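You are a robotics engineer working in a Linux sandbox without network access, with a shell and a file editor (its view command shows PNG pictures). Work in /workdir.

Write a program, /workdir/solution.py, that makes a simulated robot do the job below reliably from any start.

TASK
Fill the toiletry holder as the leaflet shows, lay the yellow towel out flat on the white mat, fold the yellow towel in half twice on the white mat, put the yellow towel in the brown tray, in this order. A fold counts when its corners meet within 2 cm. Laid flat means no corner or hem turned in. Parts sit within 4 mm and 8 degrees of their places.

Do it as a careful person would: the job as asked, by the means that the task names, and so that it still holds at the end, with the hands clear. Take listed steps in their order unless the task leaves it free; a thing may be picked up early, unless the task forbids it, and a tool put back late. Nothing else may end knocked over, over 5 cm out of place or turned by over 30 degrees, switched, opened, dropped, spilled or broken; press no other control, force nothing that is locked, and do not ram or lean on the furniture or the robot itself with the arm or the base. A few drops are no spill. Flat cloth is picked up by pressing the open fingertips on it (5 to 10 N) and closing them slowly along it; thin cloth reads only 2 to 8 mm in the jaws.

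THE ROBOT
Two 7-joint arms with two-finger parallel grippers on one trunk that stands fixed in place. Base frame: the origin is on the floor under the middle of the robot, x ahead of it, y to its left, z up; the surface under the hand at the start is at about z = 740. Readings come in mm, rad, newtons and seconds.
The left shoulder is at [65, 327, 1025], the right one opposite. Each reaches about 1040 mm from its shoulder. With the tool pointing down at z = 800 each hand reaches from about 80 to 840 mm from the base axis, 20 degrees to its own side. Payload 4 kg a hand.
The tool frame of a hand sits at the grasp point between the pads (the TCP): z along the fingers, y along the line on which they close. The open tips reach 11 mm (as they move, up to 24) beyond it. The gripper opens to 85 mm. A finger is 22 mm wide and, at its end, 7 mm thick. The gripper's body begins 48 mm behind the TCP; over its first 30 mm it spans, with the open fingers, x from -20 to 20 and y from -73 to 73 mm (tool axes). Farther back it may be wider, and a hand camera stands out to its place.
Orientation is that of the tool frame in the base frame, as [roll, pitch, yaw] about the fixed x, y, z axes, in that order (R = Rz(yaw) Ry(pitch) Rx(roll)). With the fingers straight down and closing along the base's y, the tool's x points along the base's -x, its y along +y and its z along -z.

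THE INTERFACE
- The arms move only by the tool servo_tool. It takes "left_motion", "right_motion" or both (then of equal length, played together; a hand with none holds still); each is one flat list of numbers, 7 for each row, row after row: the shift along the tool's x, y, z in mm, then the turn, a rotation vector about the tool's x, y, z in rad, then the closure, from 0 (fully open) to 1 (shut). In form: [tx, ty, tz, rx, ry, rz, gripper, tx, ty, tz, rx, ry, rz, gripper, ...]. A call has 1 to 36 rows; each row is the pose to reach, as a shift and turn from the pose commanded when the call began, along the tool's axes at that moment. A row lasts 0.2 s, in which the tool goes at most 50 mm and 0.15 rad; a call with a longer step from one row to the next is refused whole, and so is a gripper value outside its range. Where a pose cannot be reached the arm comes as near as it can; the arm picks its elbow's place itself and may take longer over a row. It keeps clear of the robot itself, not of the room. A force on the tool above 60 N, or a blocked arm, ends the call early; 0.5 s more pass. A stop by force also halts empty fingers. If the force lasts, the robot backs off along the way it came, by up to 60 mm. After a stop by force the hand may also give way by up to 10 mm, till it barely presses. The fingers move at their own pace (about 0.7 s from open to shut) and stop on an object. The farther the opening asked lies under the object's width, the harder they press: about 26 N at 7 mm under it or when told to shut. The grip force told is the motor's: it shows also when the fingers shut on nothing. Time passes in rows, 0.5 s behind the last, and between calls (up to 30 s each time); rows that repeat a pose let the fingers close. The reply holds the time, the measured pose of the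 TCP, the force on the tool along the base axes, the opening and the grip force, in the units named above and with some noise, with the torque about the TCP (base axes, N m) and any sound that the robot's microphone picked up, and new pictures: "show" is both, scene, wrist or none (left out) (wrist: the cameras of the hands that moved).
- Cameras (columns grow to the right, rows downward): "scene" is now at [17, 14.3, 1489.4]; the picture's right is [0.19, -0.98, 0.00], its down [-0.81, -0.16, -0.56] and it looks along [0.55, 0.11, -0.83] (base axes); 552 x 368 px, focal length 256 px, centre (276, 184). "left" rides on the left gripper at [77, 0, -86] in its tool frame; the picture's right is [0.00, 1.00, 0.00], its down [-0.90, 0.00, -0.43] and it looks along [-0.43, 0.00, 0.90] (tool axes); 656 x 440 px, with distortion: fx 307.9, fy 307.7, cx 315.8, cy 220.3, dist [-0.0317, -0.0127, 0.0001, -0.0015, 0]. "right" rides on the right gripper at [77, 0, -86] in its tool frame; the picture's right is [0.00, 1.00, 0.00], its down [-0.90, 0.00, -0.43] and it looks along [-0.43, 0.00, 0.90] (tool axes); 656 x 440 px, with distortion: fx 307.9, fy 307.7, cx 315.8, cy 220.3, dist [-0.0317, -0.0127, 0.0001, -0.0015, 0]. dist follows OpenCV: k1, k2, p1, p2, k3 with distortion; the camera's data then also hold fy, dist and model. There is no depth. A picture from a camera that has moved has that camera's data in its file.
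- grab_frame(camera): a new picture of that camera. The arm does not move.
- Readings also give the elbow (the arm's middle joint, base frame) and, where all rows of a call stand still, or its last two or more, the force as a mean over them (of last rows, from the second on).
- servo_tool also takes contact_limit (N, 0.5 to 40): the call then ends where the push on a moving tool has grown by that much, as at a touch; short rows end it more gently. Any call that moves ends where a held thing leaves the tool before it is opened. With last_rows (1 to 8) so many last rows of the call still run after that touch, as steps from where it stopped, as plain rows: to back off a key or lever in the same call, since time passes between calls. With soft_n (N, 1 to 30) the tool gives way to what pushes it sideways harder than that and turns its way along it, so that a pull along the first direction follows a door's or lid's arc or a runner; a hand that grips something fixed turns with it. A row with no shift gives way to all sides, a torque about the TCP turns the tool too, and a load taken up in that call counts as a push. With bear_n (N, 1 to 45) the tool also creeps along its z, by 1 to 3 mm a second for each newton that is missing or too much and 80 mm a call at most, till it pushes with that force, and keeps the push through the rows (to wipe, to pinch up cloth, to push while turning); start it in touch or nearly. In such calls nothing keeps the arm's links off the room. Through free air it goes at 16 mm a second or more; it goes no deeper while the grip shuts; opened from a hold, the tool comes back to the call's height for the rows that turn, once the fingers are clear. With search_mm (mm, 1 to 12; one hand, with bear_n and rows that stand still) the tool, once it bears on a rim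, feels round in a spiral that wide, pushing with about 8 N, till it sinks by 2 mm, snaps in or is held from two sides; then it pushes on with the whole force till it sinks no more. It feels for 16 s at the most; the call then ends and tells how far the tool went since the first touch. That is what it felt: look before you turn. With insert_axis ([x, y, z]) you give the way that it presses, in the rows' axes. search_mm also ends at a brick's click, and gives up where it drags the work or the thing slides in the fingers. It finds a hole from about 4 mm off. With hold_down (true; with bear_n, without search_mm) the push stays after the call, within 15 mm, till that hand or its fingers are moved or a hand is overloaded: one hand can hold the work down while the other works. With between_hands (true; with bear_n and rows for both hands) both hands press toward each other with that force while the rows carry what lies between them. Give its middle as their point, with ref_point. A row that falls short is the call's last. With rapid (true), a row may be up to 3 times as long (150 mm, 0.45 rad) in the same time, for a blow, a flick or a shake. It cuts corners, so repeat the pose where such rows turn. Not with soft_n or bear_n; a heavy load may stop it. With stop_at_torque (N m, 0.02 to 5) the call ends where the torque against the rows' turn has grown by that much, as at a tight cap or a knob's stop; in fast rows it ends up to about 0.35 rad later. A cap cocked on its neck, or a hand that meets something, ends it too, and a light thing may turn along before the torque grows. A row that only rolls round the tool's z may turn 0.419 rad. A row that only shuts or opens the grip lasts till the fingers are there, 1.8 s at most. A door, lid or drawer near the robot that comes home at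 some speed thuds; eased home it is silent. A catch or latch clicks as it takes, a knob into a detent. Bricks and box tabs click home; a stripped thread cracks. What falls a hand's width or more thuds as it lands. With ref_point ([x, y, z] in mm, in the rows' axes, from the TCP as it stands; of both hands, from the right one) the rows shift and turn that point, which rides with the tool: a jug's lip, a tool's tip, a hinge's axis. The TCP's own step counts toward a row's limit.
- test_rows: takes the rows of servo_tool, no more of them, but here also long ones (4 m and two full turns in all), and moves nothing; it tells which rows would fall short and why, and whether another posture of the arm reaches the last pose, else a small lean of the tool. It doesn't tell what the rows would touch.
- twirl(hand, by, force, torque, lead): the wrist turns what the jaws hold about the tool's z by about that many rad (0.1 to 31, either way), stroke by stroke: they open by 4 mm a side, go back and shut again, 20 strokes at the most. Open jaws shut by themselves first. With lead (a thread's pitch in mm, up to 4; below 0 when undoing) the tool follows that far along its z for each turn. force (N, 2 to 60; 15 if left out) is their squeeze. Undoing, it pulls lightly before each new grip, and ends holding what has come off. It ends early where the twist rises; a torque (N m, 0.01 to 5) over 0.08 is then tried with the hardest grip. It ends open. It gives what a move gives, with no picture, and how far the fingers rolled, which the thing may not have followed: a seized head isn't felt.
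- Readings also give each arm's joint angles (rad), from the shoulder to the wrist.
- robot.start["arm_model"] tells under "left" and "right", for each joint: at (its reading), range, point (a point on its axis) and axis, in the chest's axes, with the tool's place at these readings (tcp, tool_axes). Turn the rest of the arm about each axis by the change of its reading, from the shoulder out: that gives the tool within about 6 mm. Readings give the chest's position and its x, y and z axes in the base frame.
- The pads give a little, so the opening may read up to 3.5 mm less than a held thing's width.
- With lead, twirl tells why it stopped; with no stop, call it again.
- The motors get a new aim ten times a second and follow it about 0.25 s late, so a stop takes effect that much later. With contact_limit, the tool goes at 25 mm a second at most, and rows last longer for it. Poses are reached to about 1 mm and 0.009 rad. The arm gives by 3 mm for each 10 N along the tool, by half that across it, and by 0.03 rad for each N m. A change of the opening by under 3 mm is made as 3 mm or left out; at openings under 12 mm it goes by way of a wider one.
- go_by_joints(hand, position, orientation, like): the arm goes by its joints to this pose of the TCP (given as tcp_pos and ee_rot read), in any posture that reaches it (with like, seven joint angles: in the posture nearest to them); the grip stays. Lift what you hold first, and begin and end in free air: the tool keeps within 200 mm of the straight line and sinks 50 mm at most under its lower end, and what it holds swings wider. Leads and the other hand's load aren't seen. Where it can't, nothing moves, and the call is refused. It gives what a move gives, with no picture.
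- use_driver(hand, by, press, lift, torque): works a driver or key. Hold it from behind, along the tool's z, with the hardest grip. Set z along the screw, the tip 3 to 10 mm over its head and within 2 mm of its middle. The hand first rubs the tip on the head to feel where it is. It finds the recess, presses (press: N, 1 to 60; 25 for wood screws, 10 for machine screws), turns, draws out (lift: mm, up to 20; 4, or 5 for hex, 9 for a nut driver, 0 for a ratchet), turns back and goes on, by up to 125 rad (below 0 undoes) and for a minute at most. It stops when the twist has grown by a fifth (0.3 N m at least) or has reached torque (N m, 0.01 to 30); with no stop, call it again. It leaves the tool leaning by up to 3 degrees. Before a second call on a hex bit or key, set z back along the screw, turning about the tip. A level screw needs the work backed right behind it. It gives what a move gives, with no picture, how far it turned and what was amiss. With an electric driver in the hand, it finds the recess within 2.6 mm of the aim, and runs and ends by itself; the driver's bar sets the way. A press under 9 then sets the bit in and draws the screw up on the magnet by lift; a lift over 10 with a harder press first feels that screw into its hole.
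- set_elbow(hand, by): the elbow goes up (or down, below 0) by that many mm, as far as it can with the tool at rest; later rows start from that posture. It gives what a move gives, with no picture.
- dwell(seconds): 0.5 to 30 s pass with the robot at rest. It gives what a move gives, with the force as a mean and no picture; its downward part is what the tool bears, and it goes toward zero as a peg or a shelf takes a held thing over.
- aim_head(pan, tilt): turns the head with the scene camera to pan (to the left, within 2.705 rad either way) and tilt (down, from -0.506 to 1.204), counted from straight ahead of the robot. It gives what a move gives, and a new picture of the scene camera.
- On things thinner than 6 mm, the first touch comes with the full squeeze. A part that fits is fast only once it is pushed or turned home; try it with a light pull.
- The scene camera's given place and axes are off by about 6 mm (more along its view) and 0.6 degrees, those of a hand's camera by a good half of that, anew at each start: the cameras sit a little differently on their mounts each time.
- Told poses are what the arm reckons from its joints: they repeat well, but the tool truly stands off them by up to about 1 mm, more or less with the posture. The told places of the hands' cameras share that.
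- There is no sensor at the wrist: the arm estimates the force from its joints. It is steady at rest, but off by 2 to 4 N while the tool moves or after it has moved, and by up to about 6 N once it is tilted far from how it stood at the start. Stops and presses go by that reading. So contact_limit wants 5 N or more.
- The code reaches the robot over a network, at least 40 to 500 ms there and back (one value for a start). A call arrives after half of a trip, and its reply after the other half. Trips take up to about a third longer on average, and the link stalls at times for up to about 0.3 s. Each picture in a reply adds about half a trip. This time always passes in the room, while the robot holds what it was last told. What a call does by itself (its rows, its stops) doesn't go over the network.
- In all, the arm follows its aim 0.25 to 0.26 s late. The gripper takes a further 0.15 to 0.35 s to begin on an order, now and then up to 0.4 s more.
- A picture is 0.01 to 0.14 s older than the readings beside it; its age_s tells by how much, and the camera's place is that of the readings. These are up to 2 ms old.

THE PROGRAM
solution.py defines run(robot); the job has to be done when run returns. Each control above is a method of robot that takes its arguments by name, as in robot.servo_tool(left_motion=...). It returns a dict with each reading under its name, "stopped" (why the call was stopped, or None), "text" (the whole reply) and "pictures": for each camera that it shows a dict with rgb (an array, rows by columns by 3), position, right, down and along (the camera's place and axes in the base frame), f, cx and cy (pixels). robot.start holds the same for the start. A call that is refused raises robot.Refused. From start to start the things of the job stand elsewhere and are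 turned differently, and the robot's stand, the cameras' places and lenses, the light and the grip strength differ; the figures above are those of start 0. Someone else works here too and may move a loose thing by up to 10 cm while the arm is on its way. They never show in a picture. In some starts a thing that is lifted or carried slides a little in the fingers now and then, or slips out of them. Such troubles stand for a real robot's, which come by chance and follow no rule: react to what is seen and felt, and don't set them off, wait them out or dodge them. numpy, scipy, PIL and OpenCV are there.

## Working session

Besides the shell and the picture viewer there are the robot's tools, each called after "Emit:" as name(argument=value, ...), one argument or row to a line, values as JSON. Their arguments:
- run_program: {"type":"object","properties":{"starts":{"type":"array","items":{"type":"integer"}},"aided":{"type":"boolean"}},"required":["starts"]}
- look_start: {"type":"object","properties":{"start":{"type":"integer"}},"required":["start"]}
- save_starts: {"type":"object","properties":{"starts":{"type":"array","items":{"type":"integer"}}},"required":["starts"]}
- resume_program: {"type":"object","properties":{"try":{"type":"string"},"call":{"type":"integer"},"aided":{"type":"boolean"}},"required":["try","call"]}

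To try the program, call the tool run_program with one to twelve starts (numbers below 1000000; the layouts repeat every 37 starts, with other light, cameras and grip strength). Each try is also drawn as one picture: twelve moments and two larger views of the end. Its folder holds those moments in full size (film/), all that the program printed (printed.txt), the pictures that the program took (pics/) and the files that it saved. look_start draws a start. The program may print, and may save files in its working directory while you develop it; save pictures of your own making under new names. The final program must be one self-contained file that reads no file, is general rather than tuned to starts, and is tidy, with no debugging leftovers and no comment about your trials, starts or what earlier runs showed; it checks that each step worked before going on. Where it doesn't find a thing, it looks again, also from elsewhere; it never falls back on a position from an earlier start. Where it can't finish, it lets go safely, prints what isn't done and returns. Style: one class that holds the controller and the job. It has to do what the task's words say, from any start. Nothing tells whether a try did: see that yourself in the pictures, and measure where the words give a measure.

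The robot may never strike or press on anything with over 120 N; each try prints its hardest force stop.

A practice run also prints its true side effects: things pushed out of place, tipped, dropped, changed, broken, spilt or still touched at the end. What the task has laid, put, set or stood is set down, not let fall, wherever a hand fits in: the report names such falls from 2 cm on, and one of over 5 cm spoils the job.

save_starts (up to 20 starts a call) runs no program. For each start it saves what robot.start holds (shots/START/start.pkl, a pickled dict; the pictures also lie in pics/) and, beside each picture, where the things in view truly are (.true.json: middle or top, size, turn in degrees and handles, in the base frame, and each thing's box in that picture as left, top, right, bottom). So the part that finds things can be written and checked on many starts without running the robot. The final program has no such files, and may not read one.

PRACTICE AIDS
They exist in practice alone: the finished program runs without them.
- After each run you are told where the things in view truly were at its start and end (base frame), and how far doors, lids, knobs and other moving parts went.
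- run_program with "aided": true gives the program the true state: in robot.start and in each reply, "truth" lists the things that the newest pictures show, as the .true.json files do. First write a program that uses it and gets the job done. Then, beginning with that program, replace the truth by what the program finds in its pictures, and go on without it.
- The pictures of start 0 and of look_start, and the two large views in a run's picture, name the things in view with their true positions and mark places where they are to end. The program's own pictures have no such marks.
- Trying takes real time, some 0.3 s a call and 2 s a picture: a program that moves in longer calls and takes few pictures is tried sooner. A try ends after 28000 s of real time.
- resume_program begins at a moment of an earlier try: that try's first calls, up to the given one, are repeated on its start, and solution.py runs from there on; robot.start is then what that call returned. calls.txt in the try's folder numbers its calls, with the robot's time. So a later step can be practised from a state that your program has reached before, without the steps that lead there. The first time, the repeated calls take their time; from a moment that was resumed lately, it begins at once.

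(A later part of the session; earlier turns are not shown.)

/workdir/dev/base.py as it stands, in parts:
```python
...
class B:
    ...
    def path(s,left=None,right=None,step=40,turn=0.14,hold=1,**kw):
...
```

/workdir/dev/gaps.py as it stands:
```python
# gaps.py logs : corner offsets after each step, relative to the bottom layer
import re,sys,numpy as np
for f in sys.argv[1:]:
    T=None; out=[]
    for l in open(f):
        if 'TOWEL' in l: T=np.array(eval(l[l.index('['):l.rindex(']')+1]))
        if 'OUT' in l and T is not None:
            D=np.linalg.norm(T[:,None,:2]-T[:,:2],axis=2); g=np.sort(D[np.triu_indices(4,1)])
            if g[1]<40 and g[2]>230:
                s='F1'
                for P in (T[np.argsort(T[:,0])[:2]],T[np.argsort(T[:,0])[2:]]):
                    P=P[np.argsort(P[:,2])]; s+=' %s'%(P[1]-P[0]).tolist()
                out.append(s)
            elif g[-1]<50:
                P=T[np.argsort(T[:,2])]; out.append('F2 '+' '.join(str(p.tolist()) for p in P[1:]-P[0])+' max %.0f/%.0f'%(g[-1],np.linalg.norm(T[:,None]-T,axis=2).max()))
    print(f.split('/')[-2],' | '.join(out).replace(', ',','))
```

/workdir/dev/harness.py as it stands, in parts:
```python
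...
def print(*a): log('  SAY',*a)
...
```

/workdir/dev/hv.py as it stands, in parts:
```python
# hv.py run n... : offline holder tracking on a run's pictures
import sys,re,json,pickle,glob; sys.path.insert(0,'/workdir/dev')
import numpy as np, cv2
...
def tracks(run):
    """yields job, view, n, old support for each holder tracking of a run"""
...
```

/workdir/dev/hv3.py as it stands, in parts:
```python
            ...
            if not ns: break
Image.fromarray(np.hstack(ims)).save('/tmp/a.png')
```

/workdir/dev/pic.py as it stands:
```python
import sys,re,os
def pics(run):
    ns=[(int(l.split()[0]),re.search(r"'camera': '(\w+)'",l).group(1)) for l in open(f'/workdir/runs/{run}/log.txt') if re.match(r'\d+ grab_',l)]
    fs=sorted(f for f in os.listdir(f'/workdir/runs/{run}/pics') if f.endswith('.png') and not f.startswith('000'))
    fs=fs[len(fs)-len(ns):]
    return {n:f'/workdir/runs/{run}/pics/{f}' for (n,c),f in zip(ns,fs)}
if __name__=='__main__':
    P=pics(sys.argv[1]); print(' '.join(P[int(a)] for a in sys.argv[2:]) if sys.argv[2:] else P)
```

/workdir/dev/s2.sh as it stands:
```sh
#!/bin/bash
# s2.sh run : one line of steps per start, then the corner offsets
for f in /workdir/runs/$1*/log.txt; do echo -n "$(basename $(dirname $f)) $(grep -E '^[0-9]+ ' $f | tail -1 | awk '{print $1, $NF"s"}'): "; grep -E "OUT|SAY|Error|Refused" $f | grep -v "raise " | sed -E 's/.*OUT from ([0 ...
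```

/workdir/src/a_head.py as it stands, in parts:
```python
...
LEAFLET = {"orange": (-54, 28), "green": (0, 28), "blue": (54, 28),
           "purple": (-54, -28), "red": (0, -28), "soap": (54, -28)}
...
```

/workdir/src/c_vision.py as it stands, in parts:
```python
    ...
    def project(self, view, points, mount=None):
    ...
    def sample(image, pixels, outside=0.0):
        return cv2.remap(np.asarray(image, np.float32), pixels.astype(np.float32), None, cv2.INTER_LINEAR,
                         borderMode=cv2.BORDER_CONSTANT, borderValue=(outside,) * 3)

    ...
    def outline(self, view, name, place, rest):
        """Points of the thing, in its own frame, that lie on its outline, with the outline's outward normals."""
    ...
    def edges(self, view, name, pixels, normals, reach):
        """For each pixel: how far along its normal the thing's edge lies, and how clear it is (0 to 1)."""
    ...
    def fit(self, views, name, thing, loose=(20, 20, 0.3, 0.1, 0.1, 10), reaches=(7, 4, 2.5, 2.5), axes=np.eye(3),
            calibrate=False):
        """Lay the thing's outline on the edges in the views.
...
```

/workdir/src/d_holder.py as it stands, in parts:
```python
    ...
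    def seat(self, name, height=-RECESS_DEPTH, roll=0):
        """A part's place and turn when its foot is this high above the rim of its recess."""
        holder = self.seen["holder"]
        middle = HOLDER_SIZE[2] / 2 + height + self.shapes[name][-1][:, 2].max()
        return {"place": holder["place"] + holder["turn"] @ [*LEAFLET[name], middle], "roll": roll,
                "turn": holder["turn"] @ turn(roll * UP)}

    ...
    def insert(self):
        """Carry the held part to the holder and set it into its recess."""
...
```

Emit:
run_program(
  starts=[17,19,22,23,25,27,29,33,36,41,45,46],
  aided=true,
)

```text
start 17: the program ran to its end; ended at 413 s after 225 calls; force stops 0; side effects: none; picture: runs/076_start17/film.png
truly, at the start (base frame, mm): toiletry holder middle [408.0, 340.0, 754.0], turned 101.0 degrees; orange hair wash bottle middle [768.0, 417.0, 783.0], turned 165.0 degrees; green hair balm bottle middle [563.0, 334.0, 783.0], turned -52.0 degrees; blue shower gel bottle middle [710.0, 455.0, 783.0], turned -148.0 degrees; purple hand cream bottle middle [595.0, 426.0, 783.0], turned -89.0 degrees; red bath foam bottle middle [646.0, 314.0, 783.0], turned 71.0 degrees; pink soap bar middle [529.0, 453.0, 762.0], turned -173.0 degrees; yellow towel middle [440.0, -339.0, 752.0], its own corners [[367.0, -231.0, 743.0], [421.0, -511.0, 745.0], [507.0, -435.0, 743.0], [462.0, -173.0, 761.0]], 46% lying open; white mat top [530.0, 50.0, 742.0], turned -90.0 degrees; brown tray top [721.0, -252.0, 745.0], turned -80.0 degrees
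truly, at the end (base frame, mm): toiletry holder middle [408.0, 340.0, 754.0], turned 101.0 degrees; orange hair wash bottle middle [390.0, 281.0, 791.0], turned -155.0 degrees; green hair balm bottle middle [380.0, 335.0, 791.0], turned -52.0 degrees; blue shower gel bottle middle [371.0, 388.0, 791.0], turned 153.0 degrees; purple hand cream bottle middle [446.0, 291.0, 791.0], turned -89.0 degrees; red bath foam bottle middle [436.0, 344.0, 791.0], turned 71.0 degrees; pink soap bar middle [426.0, 399.0, 770.0], turned 101.0 degrees; yellow towel middle [440.0, -339.0, 752.0], its own corners [[367.0, -231.0, 743.0], [421.0, -511.0, 745.0], [507.0, -435.0, 743.0], [462.0, -173.0, 761.0]], 46% lying open; white mat top [530.0, 50.0, 742.0], turned -90.0 degrees; brown tray top [721.0, -252.0, 745.0], turned -80.0 degrees
Setback(f"the {name} could not be put into the holder")
<run_path>.Setback: the orange could not be put into the holder

start 19: the program ran to its end; ended at 791 s after 387 calls; force stops 0; side effects: none; picture: runs/076_start19/film.png
truly, at the start (base frame, mm): toiletry holder middle [470.0, 385.0, 754.0], turned -92.0 degrees; orange hair wash bottle middle [582.0, 617.0, 783.0], turned 85.0 degrees; green hair balm bottle middle [695.0, 395.0, 783.0], turned -109.0 degrees; blue shower gel bottle middle [627.0, 393.0, 783.0], turned 149.0 degrees; purple hand cream bottle middle [507.0, 528.0, 783.0], turned -168.0 degrees; red bath foam bottle middle [803.0, 467.0, 783.0], turned -33.0 degrees; pink soap bar middle [629.0, 315.0, 762.0], turned 52.0 degrees; yellow towel middle [479.0, -300.0, 752.0], its own corners [[407.0, -191.0, 743.0], [459.0, -472.0, 745.0], [545.0, -396.0, 743.0], [502.0, -135.0, 761.0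]], 46% lying open; white mat top [580.0, 100.0, 742.0], turned -90.0 degrees; brown tray top [736.0, -230.0, 745.0], turned -58.0 degrees
truly, at the end (base frame, mm): toiletry holder middle [471.0, 385.0, 754.0], turned -92.0 degrees; orange hair wash bottle middle [501.0, 438.0, 791.0], turned 93.0 degrees; green hair balm bottle middle [498.0, 383.0, 791.0], turned -99.0 degrees; blue shower gel bottle middle [497.0, 330.0, 791.0], turned 158.0 degrees; purple hand cream bottle middle [445.0, 440.0, 791.0], turned -164.0 degrees; red bath foam bottle middle [443.0, 387.0, 791.0], turned -25.0 degrees; pink soap bar middle [442.0, 332.0, 770.0], turned 88.0 degrees; yellow towel middle [728.0, -239.0, 760.0], its own corners [[824.0, -268.0, 757.0], [819.0, -267.0, 751.0], [794.0, -272.0, 773.0], [820.0, -265.0, 763.0]], 25% lying open; white mat top [580.0, 100.0, 742.0], turned -90.0 degrees; brown tray top [736.0, -230.0, 745.0], turned -58.0 degrees

start 22: the program ran to its end; ended at 1449 s after 606 calls; force stops 0; side effects: none; picture: runs/076_start22/film.png
truly, at the start (base frame, mm): toiletry holder middle [417.0, 309.0, 755.0], turned 81.0 degrees; orange hair wash bottle middle [548.0, 275.0, 783.0], turned -55.0 degrees; green hair balm bottle middle [716.0, 113.0, 783.0], turned -69.0 degrees; blue shower gel bottle middle [737.0, 514.0, 783.0], turned -120.0 degrees; purple hand cream bottle middle [411.0, 497.0, 783.0], turned -122.0 degrees; red bath foam bottle middle [595.0, 388.0, 783.0], turned 164.0 degrees; pink soap bar middle [687.0, 370.0, 762.0], turned -88.0 degrees; yellow towel middle [445.0, -305.0, 753.0], its own corners [[369.0, -200.0, 743.0], [436.0, -478.0, 745.0], [519.0, -397.0, 743.0],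 [466.0, -137.0, 762.0]], 43% lying open; white mat top [530.0, 50.0, 742.0], turned -90.0 degrees; brown tray top [655.0, -296.0, 745.0], turned -94.0 degrees; brown tray middle [655.0, -296.0, 752.0], turned -94.0 degrees
truly, at the end (base frame, mm): toiletry holder middle [417.0, 334.0, 754.0], turned 81.0 degrees; orange hair wash bottle middle [381.0, 284.0, 791.0], turned -54.0 degrees; green hair balm bottle middle [389.0, 339.0, 791.0], turned -107.0 degrees; blue shower gel bottle middle [399.0, 391.0, 791.0], turned -79.0 degrees; purple hand cream bottle middle [436.0, 276.0, 791.0], turned -123.0 degrees; red bath foam bottle middle [445.0, 329.0, 791.0], turned 166.0 degrees; pink soap bar middle [454.0, 383.0, 770.0], turned -100.0 degrees; yellow towel middle [682.0, -299.0, 760.0], its own corners [[733.0, -381.0, 758.0], [734.0, -376.0, 749.0], [730.0, -369.0, 770.0], [737.0, -377.0, 762.0]], 25% lying open; white mat top [530.0, 50.0, 742.0], turned -90.0 degrees; brown tray top [655.0, -296.0, 745.0], turned -94.0 degrees; brown tray middle [655.0, -296.0, 752.0], turned -94.0 degrees

start 23: the program ran to its end; ended at 1084 s after 409 calls; force stops 0; side effects: none; picture: runs/076_start23/film.png
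truly, at the start (base frame, mm): toiletry holder middle [587.0, 253.0, 756.0], turned -126.0 degrees; orange hair wash bottle middle [725.0, 397.0, 783.0], turned 93.0 degrees; green hair balm bottle middle [810.0, 463.0, 783.0], turned -166.0 degrees; blue shower gel bottle middle [608.0, 511.0, 783.0], turned 136.0 degrees; purple hand cream bottle middle [741.0, 294.0, 783.0], turned -27.0 degrees; red bath foam bottle middle [804.0, 333.0, 783.0], turned 72.0 degrees; pink soap bar middle [574.0, 425.0, 762.0], turned 79.0 degrees; yellow towel middle [530.0, -301.0, 752.0], its own corners [[452.0, -196.0, 743.0], [519.0, -474.0, 745.0], [602.0, -393.0, 743.0], [544.0, -134.0, 761.0]], 46% lying open; white mat top [630.0, 50.0, 742.0], turned -90.0 degrees; brown tray top [759.0, -267.0, 745.0], turned -84.0 degrees; brown tray middle [759.0, -267.0, 752.0], turned -84.0 degrees
truly, at the end (base frame, mm): toiletry holder middle [589.0, 295.0, 755.0], turned -126.0 degrees; orange hair wash bottle middle [642.0, 322.0, 792.0], turned 87.0 degrees; green hair balm bottle middle [611.0, 279.0, 792.0], turned -174.0 degrees; blue shower gel bottle middle [581.0, 235.0, 793.0], turned 129.0 degrees; purple hand cream bottle middle [597.0, 355.0, 791.0], turned -33.0 degrees; red bath foam bottle middle [566.0, 311.0, 792.0], turned 66.0 degrees; pink soap bar middle [535.0, 267.0, 772.0], turned 54.0 degrees; yellow towel middle [752.0, -278.0, 760.0], its own corners [[812.0, -350.0, 766.0], [816.0, -344.0, 760.0], [813.0, -342.0, 753.0], [810.0, -341.0, 748.0]], 25% lying open; white mat top [630.0, 50.0, 742.0], turned -90.0 degrees; brown tray top [759.0, -267.0, 745.0], turned -84.0 degrees

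start 25: the program ran to its end; ended at 1103 s after 475 calls; force stops 0; side effects: none; picture: runs/076_start25/film.png
truly, at the start (base frame, mm): toiletry holder middle [467.0, 286.0, 756.0], turned -55.0 degrees; orange hair wash bottle middle [685.0, 411.0, 783.0], turned -23.0 degrees; green hair balm bottle middle [620.0, 370.0, 783.0], turned 24.0 degrees; blue shower gel bottle middle [672.0, 528.0, 783.0], turned -152.0 degrees; purple hand cream bottle middle [507.0, 582.0, 783.0], turned 168.0 degrees; red bath foam bottle middle [392.0, 459.0, 783.0], turned -158.0 degrees; pink soap bar middle [691.0, 326.0, 762.0], turned -5.0 degrees; yellow towel middle [423.0, -295.0, 752.0], its own corners [[344.0, -191.0, 743.0], [414.0, -468.0, 745.0], [495.0, -386.0, 743.0], [435.0, -128.0, 761.0]], 46% lying open; white mat top [530.0, 100.0, 742.0], turned -90.0 degrees; brown tray top [656.0, -237.0, 745.0], turned -96.0 degrees; toiletry leaflet middle [896.0, 245.0, 873.0], turned -108.0 degrees; brown tray middle [656.0, -237.0, 752.0], turned -96.0 degrees
truly, at the end (base frame, mm): toiletry holder middle [466.0, 328.0, 755.0], turned -55.0 degrees; orange hair wash bottle middle [458.0, 388.0, 792.0], turned -19.0 degrees; green hair balm bottle middle [490.0, 343.0, 792.0], turned 27.0 degrees; blue shower gel bottle middle [521.0, 301.0, 793.0], turned -148.0 degrees; purple hand cream bottle middle [413.0, 355.0, 792.0], turned 170.0 degrees; red bath foam bottle middle [445.0, 312.0, 793.0], turned -151.0 degrees; pink soap bar middle [475.0, 268.0, 773.0], turned -55.0 degrees; yellow towel middle [674.0, -248.0, 762.0], its own corners [[722.0, -332.0, 748.0], [710.0, -317.0, 785.0], [718.0, -325.0, 762.0], [731.0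, -319.0, 753.0]], 23% lying open; white mat top [530.0, 100.0, 742.0], turned -90.0 degrees; brown tray top [656.0, -237.0, 745.0], turned -96.0 degrees

start 27: the program ran to its end; ended at 1047 s after 486 calls; force stops 0; side effects: none; picture: runs/076_start27/film.png
truly, at the start (base frame, mm): toiletry holder middle [548.0, 262.0, 755.0], turned -68.0 degrees; orange hair wash bottle middle [706.0, 337.0, 783.0], turned 126.0 degrees; green hair balm bottle middle [728.0, 277.0, 783.0], turned -109.0 degrees; blue shower gel bottle middle [505.0, 415.0, 783.0], turned 109.0 degrees; purple hand cream bottle middle [899.0, 357.0, 783.0], turned 114.0 degrees; red bath foam bottle middle [678.0, 412.0, 783.0], turned 3.0 degrees; pink soap bar middle [721.0, 523.0, 762.0], turned -42.0 degrees; yellow towel middle [529.0, -331.0, 752.0], its own corners [[453.0, -225.0, 743.0], [515.0, -504.0, 745.0], [599.0, -424.0, 743.0], [546.0, -165.0, 761.0]], 45% lying open; white mat top [630.0, 50.0, 742.0], turned -90.0 degrees; brown tray top [763.0, -282.0, 745.0], turned -77.0 degrees; brown tray middle [763.0, -282.0, 752.0], turned -77.0 degrees
truly, at the end (base frame, mm): toiletry holder middle [545.0, 302.0, 755.0], turned -65.0 degrees; orange hair wash bottle middle [549.0, 363.0, 791.0], turned 120.0 degrees; green hair balm bottle middle [571.0, 313.0, 792.0], turned -105.0 degrees; blue shower gel bottle middle [594.0, 265.0, 793.0], turned 104.0 degrees; purple hand cream bottle middle [498.0, 339.0, 792.0], turned 128.0 degrees; red bath foam bottle middle [521.0, 290.0, 792.0], turned 2.0 degrees; pink soap bar middle [543.0, 242.0, 772.0], turned -66.0 degrees; yellow towel middle [759.0, -290.0, 762.0], its own corners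 [[841.0, -342.0, 756.0], [847.0, -324.0, 749.0], [818.0, -345.0, 767.0], [838.0, -341.0, 763.0]], 25% lying open; white mat top [630.0, 50.0, 742.0], turned -90.0 degrees; brown tray top [763.0, -282.0, 745.0], turned -77.0 degrees

start 29: the program ran to its end; ended at 1230 s after 477 calls; force stops 0; side effects: none; picture: runs/076_start29/film.png
truly, at the start (base frame, mm): toiletry holder middle [527.0, 329.0, 754.0], turned -99.0 degrees; orange hair wash bottle middle [676.0, 490.0, 783.0], turned 156.0 degrees; green hair balm bottle middle [679.0, 303.0, 783.0], turned -16.0 degrees; blue shower gel bottle middle [805.0, 347.0, 783.0], turned 97.0 degrees; purple hand cream bottle middle [680.0, 404.0, 783.0], turned -157.0 degrees; red bath foam bottle middle [719.0, 221.0, 783.0], turned 24.0 degrees; pink soap bar middle [833.0, 223.0, 762.0], turned 126.0 degrees; yellow towel middle [539.0, -413.0, 752.0], its own corners [[457.0, -311.0, 743.0], [535.0, -586.0, 745.0], [614.0, -502.0, 743.0], [546.0, -246.0, 761.0]], 46% lying open; white mat top [630.0, 0.0, 742.0], turned -90.0 degrees; brown tray top [769.0, -344.0, 745.0], turned -92.0 degrees; brown tray middle [769.0, -344.0, 752.0], turned -92.0 degrees
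truly, at the end (base frame, mm): toiletry holder middle [527.0, 328.0, 754.0], turned -99.0 degrees; orange hair wash bottle middle [562.0, 377.0, 791.0], turned 157.0 degrees; green hair balm bottle middle [554.0, 324.0, 791.0], turned -14.0 degrees; blue shower gel bottle middle [546.0, 270.0, 791.0], turned 98.0 degrees; purple hand cream bottle middle [507.0, 386.0, 791.0], turned -159.0 degrees; red bath foam bottle middle [499.0, 333.0, 791.0], turned 25.0 degrees; pink soap bar middle [490.0, 280.0, 770.0], turned -99.0 degrees; yellow towel middle [749.0, -349.0, 759.0], its own corners [[814.0, -428.0, 758.0], [819.0, -426.0, 751.0], [792.0, -418.0, 766.0], [800.0, -424.0, 761.0]], 26% lying open; white mat top [630.0, 0.0, 742.0], turned -90.0 degrees; brown tray top [769.0, -344.0, 745.0], turned -92.0 degrees

start 33: the program ran to its end; ended at 874 s after 415 calls; force stops 0; side effects: none; picture: runs/076_start33/film.png
truly, at the start (base frame, mm): toiletry holder middle [409.0, 288.0, 754.0], turned -94.0 degrees; orange hair wash bottle middle [562.0, 294.0, 783.0], turned 34.0 degrees; green hair balm bottle middle [485.0, 421.0, 783.0], turned -43.0 degrees; blue shower gel bottle middle [509.0, 517.0, 783.0], turned 25.0 degrees; purple hand cream bottle middle [568.0, 204.0, 783.0], turned 77.0 degrees; red bath foam bottle middle [718.0, 211.0, 783.0], turned 83.0 degrees; pink soap bar middle [678.0, 437.0, 762.0], turned 101.0 degrees; yellow towel middle [430.0, -425.0, 752.0], its own corners [[345.0, -325.0, 743.0], [430.0, -598.0, 745.0], [507.0, -512.0, 743.0], [433.0, -258.0, 761.0]], 46% lying open; white mat top [530.0, 0.0, 742.0], turned -90.0 degrees; brown tray top [676.0, -352.0, 745.0], turned -118.0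 degrees; brown tray middle [676.0, -352.0, 752.0], turned -118.0 degrees
truly, at the end (base frame, mm): toiletry holder middle [409.0, 288.0, 754.0], turned -94.0 degrees; orange hair wash bottle middle [440.0, 340.0, 791.0], turned 38.0 degrees; green hair balm bottle middle [436.0, 285.0, 791.0], turned -36.0 degrees; blue shower gel bottle middle [433.0, 231.0, 791.0], turned 31.0 degrees; purple hand cream bottle middle [386.0, 343.0, 791.0], turned 82.0 degrees; red bath foam bottle middle [381.0, 290.0, 791.0], turned 29.0 degrees; pink soap bar middle [376.0, 236.0, 770.0], turned 85.0 degrees; yellow towel middle [678.0, -360.0, 762.0], its own corners [[702.0, -451.0, 754.0], [699.0, -446.0, 748.0], [692.0, -437.0, 767.0], [701.0, -447.0, 760.0]], 24% lying open; white mat top [530.0, 0.0, 742.0], turned -90.0 degrees; brown tray top [676.0, -352.0, 745.0], turned -118.0 degrees; brown tray middle [676.0, -352.0, 752.0], turned -118.0 degrees

start 36: the program ran to its end; ended at 1122 s after 538 calls; force stops 0; side effects: none; picture: runs/076_start36/film.png
truly, at the start (base frame, mm): toiletry holder middle [543.0, 380.0, 754.0], turned -85.0 degrees; orange hair wash bottle middle [794.0, 435.0, 783.0], turned -26.0 degrees; green hair balm bottle middle [675.0, 345.0, 783.0], turned 161.0 degrees; blue shower gel bottle middle [726.0, 251.0, 783.0], turned 17.0 degrees; purple hand cream bottle middle [664.0, 287.0, 783.0], turned -30.0 degrees; red bath foam bottle middle [827.0, 353.0, 783.0], turned 78.0 degrees; pink soap bar middle [609.0, 512.0, 762.0], turned 31.0 degrees; yellow towel middle [537.0, -336.0, 752.0], its own corners [[453.0, -236.0, 743.0], [536.0, -509.0, 745.0], [613.0, -424.0, 743.0], [542.0, -169.0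, 761.0]], 46% lying open; white mat top [630.0, 50.0, 742.0], turned -90.0 degrees; brown tray top [777.0, -295.0, 745.0], turned -95.0 degrees; brown tray middle [777.0, -295.0, 752.0], turned -95.0 degrees
truly, at the end (base frame, mm): toiletry holder middle [543.0, 380.0, 754.0], turned -85.0 degrees; orange hair wash bottle middle [565.0, 437.0, 791.0], turned -31.0 degrees; green hair balm bottle middle [570.0, 382.0, 791.0], turned 158.0 degrees; blue shower gel bottle middle [575.0, 329.0, 791.0], turned 12.0 degrees; purple hand cream bottle middle [510.0, 431.0, 791.0], turned -32.0 degrees; red bath foam bottle middle [516.0, 378.0, 791.0], turned 73.0 degrees; pink soap bar middle [521.0, 323.0, 770.0], turned 95.0 degrees; yellow towel middle [748.0, -301.0, 760.0], its own corners [[820.0, -371.0, 752.0], [818.0, -369.0, 758.0], [798.0, -376.0, 759.0], [783.0, -376.0, 777.0]], 26% lying open; white mat top [630.0, 50.0, 742.0], turned -90.0 degrees; brown tray top [777.0, -295.0, 745.0], turned -95.0 degrees

start 41: the program ran to its end; ended at 1070 s after 510 calls; force stops 0; side effects: none; picture: runs/076_start41/film.png
truly, at the start (base frame, mm): toiletry holder middle [446.0, 442.0, 754.0], turned -80.0 degrees; orange hair wash bottle middle [674.0, 420.0, 783.0], turned 168.0 degrees; green hair balm bottle middle [606.0, 421.0, 783.0], turned 175.0 degrees; blue shower gel bottle middle [580.0, 483.0, 783.0], turned 74.0 degrees; purple hand cream bottle middle [672.0, 353.0, 783.0], turned -39.0 degrees; red bath foam bottle middle [500.0, 647.0, 783.0], turned 6.0 degrees; pink soap bar middle [675.0, 601.0, 762.0], turned 26.0 degrees; yellow towel middle [436.0, -255.0, 752.0], its own corners [[362.0, -147.0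, 743.0], [419.0, -428.0, 745.0], [504.0, -350.0, 743.0], [456.0, -89.0, 761.0]], 46% lying open; white mat top [530.0, 150.0, 742.0], turned -90.0 degrees; brown tray top [687.0, -169.0, 745.0], turned -94.0 degrees; toiletry leaflet middle [885.0, 289.0, 873.0], turned -75.0 degrees; brown tray middle [687.0, -169.0, 752.0], turned -94.0 degrees
truly, at the end (base frame, mm): toiletry holder middle [445.0, 443.0, 754.0], turned -81.0 degrees; orange hair wash bottle middle [463.0, 500.0, 791.0], turned 167.0 degrees; green hair balm bottle middle [471.0, 447.0, 791.0], turned 172.0 degrees; blue shower gel bottle middle [481.0, 394.0, 791.0], turned 72.0 degrees; purple hand cream bottle middle [408.0, 492.0, 791.0], turned -38.0 degrees; red bath foam bottle middle [417.0, 437.0, 791.0], turned 5.0 degrees; pink soap bar middle [426.0, 385.0, 770.0], turned 100.0 degrees; yellow towel middle [680.0, -175.0, 757.0], its own corners [[749.0, -247.0, 754.0], [742.0, -244.0, 748.0], [738.0, -240.0, 769.0], [748.0, -244.0, 760.0]], 26% lying open; white mat top [530.0, 150.0, 742.0], turned -90.0 degrees; brown tray top [687.0, -169.0, 745.0], turned -94.0 degrees

start 45: the program ran to its end; ended at 1200 s after 478 calls; force stops 0; side effects: none; picture: runs/076_start45/film.png
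truly, at the start (base frame, mm): toiletry holder middle [527.0, 390.0, 754.0], turned -89.0 degrees; orange hair wash bottle middle [679.0, 474.0, 783.0], turned 176.0 degrees; green hair balm bottle middle [790.0, 437.0, 783.0], turned -39.0 degrees; blue shower gel bottle middle [728.0, 362.0, 783.0], turned -169.0 degrees; purple hand cream bottle middle [483.0, 523.0, 783.0], turned -46.0 degrees; red bath foam bottle middle [658.0, 397.0, 783.0], turned -168.0 degrees; pink soap bar middle [667.0, 322.0, 762.0], turned -55.0 degrees; yellow towel middle [524.0, -274.0, 752.0], its own corners [[444.0, -170.0, 743.0], [515.0, -447.0, 745.0], [597.0, -365.0, 743.0], [536.0, -107.0, 761.0]], 45% lying open; white mat top [630.0, 100.0, 742.0], turned -90.0 degrees; brown tray top [757.0, -203.0, 745.0], turned -91.0 degrees; brown tray middle [757.0, -203.0, 752.0], turned -91.0 degrees
truly, at the end (base frame, mm): toiletry holder middle [527.0, 390.0, 754.0], turned -89.0 degrees; orange hair wash bottle middle [554.0, 444.0, 791.0], turned 167.0 degrees; green hair balm bottle middle [554.0, 390.0, 791.0], turned -47.0 degrees; blue shower gel bottle middle [554.0, 336.0, 791.0], turned -177.0 degrees; purple hand cream bottle middle [497.0, 443.0, 791.0], turned -54.0 degrees; red bath foam bottle middle [498.0, 389.0, 791.0], turned -177.0 degrees; pink soap bar middle [499.0, 335.0, 770.0], turned -89.0 degrees; yellow towel middle [772.0, -213.0, 766.0], its own corners [[829.0, -279.0, 771.0], [829.0, -275.0, 757.0], [790.0, -282.0, 748.0], [820.0, -266.0, 779.0]], 21% lying open; white mat top [630.0, 100.0, 742.0], turned -90.0 degrees; brown tray top [757.0, -203.0, 745.0], turned -91.0 degrees

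start 46: the program ran to its end; ended at 1059 s after 439 calls; force stops 0; side effects: none; picture: runs/076_start46/film.png
truly, at the start (base frame, mm): toiletry holder middle [418.0, 437.0, 754.0], turned -96.0 degrees; orange hair wash bottle middle [522.0, 516.0, 783.0], turned 142.0 degrees; green hair balm bottle middle [669.0, 502.0, 783.0], turned 115.0 degrees; blue shower gel bottle middle [594.0, 389.0, 783.0], turned 134.0 degrees; purple hand cream bottle middle [441.0, 615.0, 783.0], turned -1.0 degrees; red bath foam bottle middle [586.0, 517.0, 783.0], turned -130.0 degrees; pink soap bar middle [681.0, 389.0, 762.0], turned -74.0 degrees; yellow towel middle [425.0, -203.0, 752.0], its own corners [[352.0, -94.0, 743.0], [405.0, -375.0, 745.0], [492.0, -299.0, 743.0], [447.0, -37.0, 761.0]], 46% lying open; white mat top [530.0, 150.0, 742.0], turned -90.0 degrees; brown tray top [666.0, -206.0, 745.0], turned -78.0 degrees; brown tray middle [666.0, -206.0, 752.0], turned -78.0 degrees; toiletry leaflet middle [873.0, 282.0, 873.0], turned -92.0 degrees
truly, at the end (base frame, mm): toiletry holder middle [418.0, 437.0, 754.0], turned -96.0 degrees; orange hair wash bottle middle [451.0, 487.0, 791.0], turned 146.0 degrees; green hair balm bottle middle [445.0, 434.0, 791.0], turned 118.0 degrees; blue shower gel bottle middle [440.0, 380.0, 791.0], turned 138.0 degrees; purple hand cream bottle middle [396.0, 493.0, 791.0], turned 5.0 degrees; red bath foam bottle middle [389.0, 439.0, 791.0], turned -126.0 degrees; pink soap bar middle [385.0, 386.0, 770.0], turned -96.0 degrees; yellow towel middle [676.0, -206.0, 760.0], its own corners [[751.0, -268.0, 765.0], [758.0, -251.0, 760.0], [756.0, -252.0, 754.0], [757.0, -248.0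, 748.0]], 25% lying open; white mat top [530.0, 150.0, 742.0], turned -90.0 degrees; brown tray top [666.0, -206.0, 745.0], turned -78.0 degrees
```

```bash
cd /workdir; dev/s2.sh 076 | cut -c1-700
```

```text
076_start17 225 637s: !missed the orange. !missed the orange. !missed the orange. !missed the orange. !missed the orange. !missed the orange. !missed the orange. !missed the orange. !missed the orange. !missed the orange.     j.survey(); j.fill_holder(); j.clear_mat(); j.tend_towel(); log('!round 1 done'); j.tend_towel(); j.fill_h 
076_start19 387 2171s: 126:0.43,164x329,- 145:0.62,315x204,- 162:0.96,302x291,0 181:0.51,308x151,1 200:0.26,153x157,2 218:0.26,152x158,2 !round 1 done 230:0.26,152x157,2 242:0.22,141x168,- 260:0.28,202x167,- 281:0.68,288x289,- 302:0.90,288x297,- 321:0.98,297x295,0 340:0.51,309x150,1 359:0.26,155x152,2 377:0.25,149x157,2 !Done 
076_start22 606 4197s: 131:0.41,150x343,- 148:0.96,296x293,0 167:0.51,304x150,1 186:0.25,150x150,2 204:0.22,135x158,- !round 1 done 216:0.22,133x158,- 228:0.21,130x151,- !the towel has moved. 239:0.21,130x150,- 263:0.29,183x180,- 283:0.31,188x181,- 305:0.30,169x192,- 325:0.36,180x195,- 343:0.40,217x323,- 361:0.49,195x410,- 382:0.49,196x423,- 402:0.49,196x410,- 422:0.49,198x412,- 442:0.49,198x411,- 463:0.50,197x411,- !missed the towel. 484:0.49,195x400,- 503:0.49,193x416,- 523:0.92,295x296,- 540:0.97,300x294,0 559:0.50,309x149,1 578:0.26,151x153,2 596:0.25,145x159,2 !Done 
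076_start23 409 2824s: 131:0.43,163x330,- 148:0.95,295x293,0 167:0.51,303x149,1 186:0.25,149x154,2 204:0.24,140x155,- !round 1 done 216:0.24,139x158,- 228:0.23,143x150,- 249:0.25,158x157,- 272:0.28,180x159,- 296:0.33,181x215,- 320:0.56,295x204,- 341:0.97,296x294,0 362:0.50,305x144,1 381:0.26,151x156,2 399:0.25,147x158,2 !Done 
076_start25 475 3067s: 131:0.43,159x340,- 149:0.81,299x259,- 166:0.96,300x296,0 185:0.50,310x146,1 204:0.25,157x148,2 222:0.26,163x153,2 !round 1 done 234:0.26,163x153,2 246:0.21,128x155,- 267:0.23,152x148,- 290:0.23,144x165,- 313:0.25,143x176,- 336:0.31,131x288,- !missed the towel. 354:0.35,134x295,- 372:0.51,299x203,- 389:0.59,190x302,- 408:0.96,293x296,0 427:0.50,307x148,1 447:0.25,153x149,2 465:0.23,141x154,- !Done 
076_start27 486 2766s: !a move ended early: stopped in row 5 (left hand): the held thing left the tool; the commanded pose is now the 146:0.43,164x328,- 163:0.71,296x262,- !missed the towel. 178:0.79,298x279,- 195:0.84,285x297,- 213:0.97,293x297,0 232:0.51,303x149,1 251:0.25,151x153,2 269:0.23,136x155,- !round 1 done 281:0.23,136x155,- 293:0.21,130x157,- 314:0.23,140x153,- 338:0.25,153x161,- 361:0.33,191x202,- 381:0.40,170x292,- 401:0.62,321x226,- 420:0.96,293x293,0 439:0.50,307x149,1 458:0.26,154x153,2 476:0.25,154x154,2 !Done 
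076_start29 477 3390s: 124:0.43,164x329,- 141:0.96,296x297,- !the hands cannot get at the towel. 149:0.96,296x297,- 168:0.97,297x297,0 189:0.51,307x149,1 208:0.25,150x152,2 226:0.25,153x153,2 !round 1 done 238:0.25,150x156,2 250:0.20,120x156,- 271:0.48,289x151,1 288:0.47,142x294,- 308:0.47,161x292,- 328:0.50,172x296,- 348:0.52,177x295,- 369:0.52,182x295,- 390:0.58,220x296,- 408:0.96,297x296,0 429:0.50,307x149,1 449:0.26,154x153,2 467:0.26,154x155,2 !Done 
076_start33 415 2441s: 124:0.43,164x329,- 144:0.96,298x300,0 163:0.52,307x151,1 182:0.25,153x151,2 200:0.21,132x159,- !round 1 done 212:0.21,130x160,- 224:0.22,134x150,- 245:0.25,149x154,- 269:0.28,169x170,- 292:0.50,290x158,1 309:0.49,157x288,- 328:0.90,287x299,- 346:0.97,297x296,0 367:0.50,311x150,1 387:0.26,155x153,2 405:0.24,142x161,- !Done 
076_start36 538 3322s: 124:0.43,164x330,- 141:0.62,307x213,- 160:0.75,294x272,- 178:0.96,289x300,0 197:0.51,303x148,1 216:0.25,150x151,2 234:0.26,153x158,2 !round 1 done 246:0.26,153x158,2 258:0.20,117x154,- !the towel has moved. 269:0.20,116x154,- 290:0.26,177x163,- !the towel has not come along: out of reach. 311:0.21,132x159,- 333:0.51,261x240,- 353:0.95,288x302,0 372:0.50,298x156,1 391:0.26,153x162,- 413:0.27,162x170,- 436:0.55,303x186,- 454:0.66,289x208,- 472:0.97,299x293,0 491:0.49,310x143,1 510:0.26,157x154,2 528:0.26,156x154,2 !Done 
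076_start41 510 3072s: !a move ended early: stopped in row 5 (left hand): the held thing left the tool; the commanded pose is now the !a move ended early: stopped in row 4 (left hand): the held thing left the tool; the commanded pose is now the 182:0.43,163x329,- 199:0.98,298x298,0 218:0.52,305x152,1 237:0.25,154x151,2 255:0.24,149x156,- !round 1 done 267:0.24,149x155,- 279:0.20,121x154,- !the towel has moved. 290:0.20,121x154,- 311:0.23,152x151,- 334:0.25,148x171,- 359:0.25,145x177,- 384:0.36,198x209,- 404:0.55,318x184,- 421:0.54,182x312,- 442:0.96,294x293,0 462:0.50,309x149,1 482:0.26,151x153,2 500:0.26,153x156,2 !Done 
076_start45 478 3318s: 124:0.43,163x330,- 142:0.97,298x297,0 162:0.53,308x153,1 183:0.26,157x155,2 201:0.28,150x169,- !round 1 done 213:0.28,150x170,- 225:0.23,129x164,- 247:0.35,258x176,- 269:0.31,282x164,- !missed the towel. 286:0.32,272x165,- 304:0.47,240x249,- 324:0.77,297x258,- !the hands cannot get at the towel. 331:0.77,297x258,- !the hands cannot get at the towel. 338:0.77,298x257,- !the hands cannot get at the towel. 345:0.77,297x258,- 357:0.26,182x191,- 375:0.49,232x250,- 393:0.94,298x294,- 411:0.98,295x298,0 430:0.50,301x152,1 450:0.26,152x155,2 468:0.21,133x160,- !Done 
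076_start46 439 2702s: 126:0.43,163x329,- 145:0.61,319x197,- 164:0.97,298x294,0 184:0.50,308x148,1 203:0.27,157x159,2 221:0.25,156x159,- !round 1 done 233:0.25,156x160,- 245:0.22,135x164,- !the towel has moved. 256:0.22,135x163,- !the towel has moved. 267:0.22,136x163,- !the towel has moved. 278:0.22,136x164,- 292:0.21,132x162,- !the towel has moved. 303:0.21,132x162,- !the towel has moved. 314:0.21,132x162,- 335:0.41,286x168,- 354:0.66,276x298,- 372:0.98,303x296,0 392:0.50,306x146,1 411:0.27,154x154,2 429:0.25,150x155,2 !Done 
076_start17 
076_start19 F1 [15,8,9] [7,7,19] | F2 [7,3,4] [8,-3,8] [-5,-7,29] max 16/30 | F2 [1,10,6] [4,4,10] [-8,-12,27] max 24/32 | F2 [1,10,6] [4,4,10] [-8,-12,27] max 24/32 | F1 [13,0,14] [9,-2,7] | F2 [8,-2,7] [7,2,15] [-16,5,25] max 25/31 | F2 [5,-1,6] [1,2,12] [-25,-5,22] max 30/34
076_start22 F1 [15,1,16] [8,0,8] | F2 [8,-1,6] [10,-1,12] [4,0,26] max 10/26 | F1 [13,0,16] [11,7,17] | F2 [14,0,8] [15,1,14] [11,9,25] max 15/29 | F2 [-1,-5,9] [3,-1,13] [-4,7,21] max 12/22
076_start23 F1 [15,3,16] [11,-1,8] | F2 [10,0,6] [11,0,12] [2,-5,24] max 11/25 | F2 [5,-23,2] [3,-22,9] [-2,-27,18] max 27/33 | F2 [5,-23,2] [3,-22,9] [-2,-27,18] max 27/33 | F2 [36,4,6] [34,8,14] [27,3,29] max 36/40 | F1 [16,2,7] [7,-1,11] | F2 [7,0,5] [7,-6,13] [2,-10,24] max 11/26 | F2 [3,-1,5] [6,-3,12] [2,-9,18] max 9/20
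076_start25 F1 [16,-4,14] [4,7,17] | F2 [6,7,9] [-8,-3,15] [-14,4,28] max 20/32 | F2 [11,13,8] [-9,3,12] [-15,11,24] max 26/31 | F2 [11,13,8] [-9,3,12] [-15,11,24] max 26/31 | F2 [15,20,4] [3,9,9] [-3,15,20] max 25/25 | F1 [15,-8,6] [6,6,10] | F2 [7,7,7] [-6,-1,13] [-9,10,21] max 16/25 | F2 [9,13,5] [-4,7,14] [-12,15,37] max 21/42
076_start27 F1 [14,0,12] [7,-2,8] | F2 [8,-1,6] [11,-3,12] [3,-6,24] max 11/25 | F2 [6,1,5] [8,0,11] [1,-6,17] max 9/18 | F2 [6,1,5] [8,0,11] [1,-6,17] max 9/18 | F2 [18,-5,0] [28,2,4] [23,-6,10] max 28/28 | F1 [15,-1,15] [7,1,12] | F2 [7,-2,7] [5,-3,16] [-17,2,19] max 24/27 | F2 [-6,-18,7] [-9,-17,14] [-29,-21,18] max 36/40
076_start29 F1 [17,0,16] [11,7,17] | F2 [12,6,8] [14,1,14] [6,-2,26] max 14/27 | F2 [3,1,7] [2,0,13] [-8,-4,19] max 12/21 | F2 [3,1,7] [2,0,13] [-8,-4,19] max 12/21 | F2 [26,6,0] [41,-2,0] [35,-7,9] max 41/41 | F1 [-3,-10,5] [33,-15,8] | F1 [25,283,0] [-1,287,1] | F1 [16,-1,15] [4,2,9] | F2 [6,4,8] [-4,1,18] [-12,13,21] max 20/27 | F2 [-5,-2,7] [-19,2,10] [-27,8,15] max 28/32
076_start33 F1 [16,1,15] [12,0,8] | F2 [10,-1,6] [10,0,13] [5,2,24] max 10/25 | F2 [-2,-27,2] [-6,-23,10] [-9,-26,19] max 28/33 | F2 [-2,-27,2] [-6,-23,10] [-9,-26,19] max 28/33 | F2 [-3,-29,0] [-3,-24,7] [-7,-26,15] max 29/31 | F2 [3,-17,2] [5,-13,9] [3,-25,12] max 25/28 | F1 [-3,1,6] [-26,-2,1] | F1 [13,-2,15] [10,1,10] | F2 [10,0,7] [7,1,16] [-9,7,18] max 20/23 | F2 [3,-5,6] [2,-1,12] [-7,9,19] max 17/22
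076_start36 F1 [17,3,13] [9,1,9] | F2 [9,2,6] [9,2,12] [0,-2,29] max 10/29 | F2 [5,0,6] [8,4,13] [-5,-3,15] max 15/16 | F2 [5,0,6] [8,4,13] [-5,-3,15] max 15/16 | F2 [7,3,4] [11,1,10] [2,-6,11] max 11/15 | F2 [7,3,4] [11,1,10] [2,-6,11] max 11/15 | F1 [9,0,18] [9,7,12] | F2 [8,6,5] [17,-2,9] [9,3,25] max 17/27 | F1 [13,9,19] [5,7,12] | F2 [6,6,5] [-10,-1,12] [-23,-4,25] max 31/37 | F2 [-2,2,6] [-22,-5,7] [-37,-5,25] max 37/45
076_start41 F1 [12,2,15] [12,1,7] | F2 [12,1,4] [12,3,10] [-8,6,19] max 21/25 | F2 [5,-7,5] [6,-6,10] [-14,-1,18] max 21/24 | F2 [5,-7,5] [6,-6,10] [-14,-1,18] max 21/24 | F2 [8,-12,0] [20,-11,2] [1,-8,15] max 23/23 | F2 [8,-12,0] [20,-11,2] [1,-8,15] max 23/23 | F2 [4,-3,5] [8,4,11] [-4,2,17] max 12/18 | F1 [15,-2,14] [8,4,15] | F2 [9,3,6] [7,1,12] [-1,4,26] max 10/26 | F2 [7,-3,6] [6,0,12] [-4,4,21] max 13/22
076_start45 F1 [15,-5,15] [14,0,7] | F2 [13,-1,5] [11,5,16] [3,22,24] max 25/33 | F2 [8,-1,6] [1,6,12] [-13,26,21] max 34/37 | F2 [8,-1,6] [1,6,12] [-13,26,21] max 34/37 | F1 [10,-16,10] [12,2,12] | F2 [13,0,4] [9,-3,16] [2,12,21] max 17/24 | F2 [39,7,9] [39,3,23] [30,16,31] max 40/46
076_start46 F1 [8,-15,7] [13,5,15] | F2 [29,-4,4] [12,3,5] [18,23,26] max 29/39 | F2 [30,1,1] [14,7,2] [13,27,23] max 31/38 | F2 [30,1,1] [14,7,2] [13,27,23] max 31/38 | F1 [17,3,12] [10,2,13] | F2 [9,2,5] [13,0,10] [4,-10,26] max 13/28 | F2 [-1,-4,6] [1,-3,12] [-6,-20,17] max 21/27
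```

```bash
cd /workdir && grep -n -E "is_seated|SAY" runs/076_start17/log.txt | cut -c1-70 | head -16; n=$(grep -n "is_seated.*orange.*False" runs/076_start17/log.txt | head -1 | cut -d: -f1); sed -n "$((n-4)),$((n+32))p" runs/076_start17/log.txt | grep -v best_grip | cut -c1-210
```

```text
84:  . is_seated [<left 28>, orange] -> True
125:  . is_seated [<left 45>, green] -> True
164:  . is_seated [<left 62>, blue] -> True
204:  . is_seated [<left 79>, purple] -> True
243:  . is_seated [<left 96>, red] -> True
285:  . is_seated [<left 113>, soap] -> True
291:  . is_seated [<left 115>, orange] -> False
293:  . is_seated [<left 115>, green] -> True
295:  . is_seated [<left 115>, blue] -> True
297:  . is_seated [<left 115>, purple] -> True
299:  . is_seated [<left 115>, red] -> True
301:  . is_seated [<left 115>, soap] -> True
317:  SAY Trying again: missed the orange.
325:  . is_seated [<left 126>, orange] -> False
341:  SAY Trying again: missed the orange.
349:  . is_seated [<left 137>, orange] -> False
115 grab_ {'camera': 'left'}   None 367
  . fit [[<left 115>], holder, {[408.7 339.9 754.3] yaw 100.9 tilt 0.1 score 0.75 support 0.93}, [3, 3, 0.10, 0.05, 0.05, 2], [5, 3, 2.50]] -> {[408.4 339.6 754.3] yaw 100.8 tilt 0.1 score 0.75 support 0.97}
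  . track_holder [<left 115>, 0.68] -> True
  . fit [[<left 115>], orange, {[391.  281.2 791.2] yaw 100.8 tilt 0.1 }, [4, 4, 1, 2, 2, 4]] -> {[390.3 279.1 791.3] yaw 100.8 tilt 0.3 support 0.20}
  . is_seated [<left 115>, orange] -> False
  . fit [[<left 115>], green, {[380.9 334.3 791.3] yaw 100.8 tilt 0.1 }, [4, 4, 1, 2, 2, 4]] -> {[381.2 336.  791.2] yaw 100.9 tilt 0.5 support 0.67}
  . is_seated [<left 115>, green] -> True
  . fit [[<left 115>], blue, {[370.8 387.3 791.3] yaw 100.8 tilt 0.1 }, [4, 4, 1, 2, 2, 4]] -> {[371.2 387.7 791.3] yaw 100.8 tilt 0.9 support 0.98}
  . is_seated [<left 115>, blue] -> True
  . fit [[<left 115>], purple, {[446.  291.7 791.2] yaw 100.8 tilt 0.1 }, [4, 4, 1, 2, 2, 4]] -> {[446.7 291.8 791.2] yaw 100.8 tilt 0.2 support 0.67}
  . is_seated [<left 115>, purple] -> True
  . fit [[<left 115>], red, {[435.9 344.8 791.3] yaw 100.8 tilt 0.1 }, [4, 4, 1, 2, 2, 4]] -> {[436.5 344.2 791.3] yaw 100.8 tilt 0.3 support 0.92}
  . is_seated [<left 115>, red] -> True
  . fit [[<left 115>], soap, {[425.8 397.9 770.9] yaw 100.8 tilt 0.1 }, [4, 4, 1, 2, 2, 4]] -> {[426.2 398.8 770.9] yaw 100.7 tilt 0.8 support 1.00}
  . is_seated [<left 115>, soap] -> True
116 servo  l n5 p[390.6, 263.4, 923.5] F[-0.4, -1.1, 0.9] w41.9 g0.1  238.5 372
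117 grab_ {'camera': 'left'}   None 373
  . fit [[<left 117>], orange, {[391.  277.7 783. ] yaw 0.0 tilt 0.0 score 0.79}] -> {[390.8 278.2 783. ] yaw -0.0 tilt 0.0 score 0.79 support 0.73}
  . fit [[<left 117>], orange, {[382.  288.2 756. ] yaw 108.0 tilt 90.0 score 0.49}] -> {[380.4 286.1 756. ] yaw 102.9 tilt 90.0 score 0.49 support 0.43}
  . find [<left 117>, orange, [391.  281.2 791.2]] -> {[390.8 278.2 783. ] yaw -0.0 tilt 0.0 score 0.79 support 0.73}
118 servo  l n7 p[390.7, 278.6, 874.4] F[-1.2, -1.1, 1.1] w41.9 g0.0  241.8 377
119 grab_ {'camera': 'left'}   None 379
  . fit [[<left 119>], orange, {[390.8 278.2 783. ] yaw -0.0 tilt 0.0 score 0.79 support 0.73}, [5, 5, 0.30, 0.10, 0.10, 5]] -> {[393.2 276.5 783. ] yaw -0.1 tilt 0.0 score 0.79 support 0.59}
  . fit [[<left 117>, <left 119>], orange, {[390.8 278.2 783. ] yaw -0.0 tilt 0.0 score 0.79 support 0.73}, [5, 5, 1, 0.10, 0.10, 5], [3, 2.50]] -> {[391.  278.2 783.3] yaw 0.0 tilt 0.0 score 0.79 support 0.46}
120 servo {'contact_limit': 8} l n5 p[390.7, 278.0, 854.0] F[-1.8, -1.0, -0.2] w41.9 g0.0  244.4 382
121 servo {'contact_limit': 8} l n7 p[391.6, 279.0, 832.4] F[-0.5, 0.0, 1.1] w41.9 g0.0  246.6 385
122 servo  l n3 p[391.6, 278.9, 832.5] F[-0.6, 0.0, 1.5] w31.9 g37.4  248.6 388
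  ! take [orange] missed the orange
  SAY Trying again: missed the orange.
123 servo  l n3 p[391.6, 278.9, 832.6] F[-0.5, -0.1, 1.1] w42.5 g0.1  250.3 390
124 servo  l n6 p[392.1, 278.5, 949.4] F[-0.4, -0.1, 0.7] w42.5 g0.1  252.3 393
125 servo  l n6 p[407.7, 337.9, 993.3] F[-0.4, -0.9, 0.0] w42.5 g0.1  254.3 395
126 grab_ {'camera': 'left'}   None 397
  . fit [[<left 126>], holder, {[408.4 339.6 754.3] yaw 100.8 tilt 0.1 score 0.75 support 0.97}, [3, 3, 0.10, 0.05, 0.05, 2], [5, 3, 2.50]] -> {[408.5 339.6 754.3] yaw 100.8 tilt 0.1 score 0.75 support 0.98}
  . track_holder [<left 126>, 0.68] -> True
```

```bash
cd /workdir && cat > dev/sv.py <<'EOF'
# sv.py run n : overlay of the seated check
import sys; sys.path.insert(0,'/workdir/dev')
from hv import *
run,n0=sys.argv[1],int(sys.argv[2])
for j,v,n,s in tracks(run):
    if n==n0:
        im=cv2.resize((v['rgb']*330).clip(0,255).astype(np.uint8),None,fx=4,fy=4,interpolation=cv2.INTER_CUBIC)
        for name in LEAFLET:
            h=j.fit([v],name,j.seat(name),(4,4,1,2,2,4)); pts,nr=j.outline(v,name,h['place'],h['turn']); px=j.project(v,h['place']+pts@h['turn'].T)
            off,w=j.edges(v,name,px,nr,2.5)
            for p,o,k in zip(px,off,w): cv2.circle(im,tuple((p*4+2).astype(int)),2,(255,0,0) if k==0 else (0,255,0) if abs(o*k)<1 else (0,0,255),-1)
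            top=j.project(v,j.seat(name)['place']+np.array([[0,0,43 if name!='soap' else 22]])); print(name,round(h['support'],2),j.sample(v['hsv'],top[None]).round(2), j.sample(v['glare'],top[None]))
        c=(j.project(v,j.seen['holder']['place'])*4).astype(int); Image.fromarray(im[max(c[1]-450,0):c[1]+450,c[0]-400:c[0]+400]).save('/tmp/a.png'); break
EOF
python3 dev/sv.py 076_start17 115
```

```text
orange 0.22 [[[28.63  0.44  0.63]]] [[0.]]
green 0.68 [[[106.73   0.18   0.53]]] [[0.]]
blue 0.98 [[[214.16   0.31   0.56]]] [[0.]]
purple 0.67 [[[295.66   0.3    0.47]]] [[0.]]
red 0.94 [[[3.93 0.52 0.55]]] [[0.]]
soap 1.0 [[[7.42 0.16 0.69]]] [[0.]]
```

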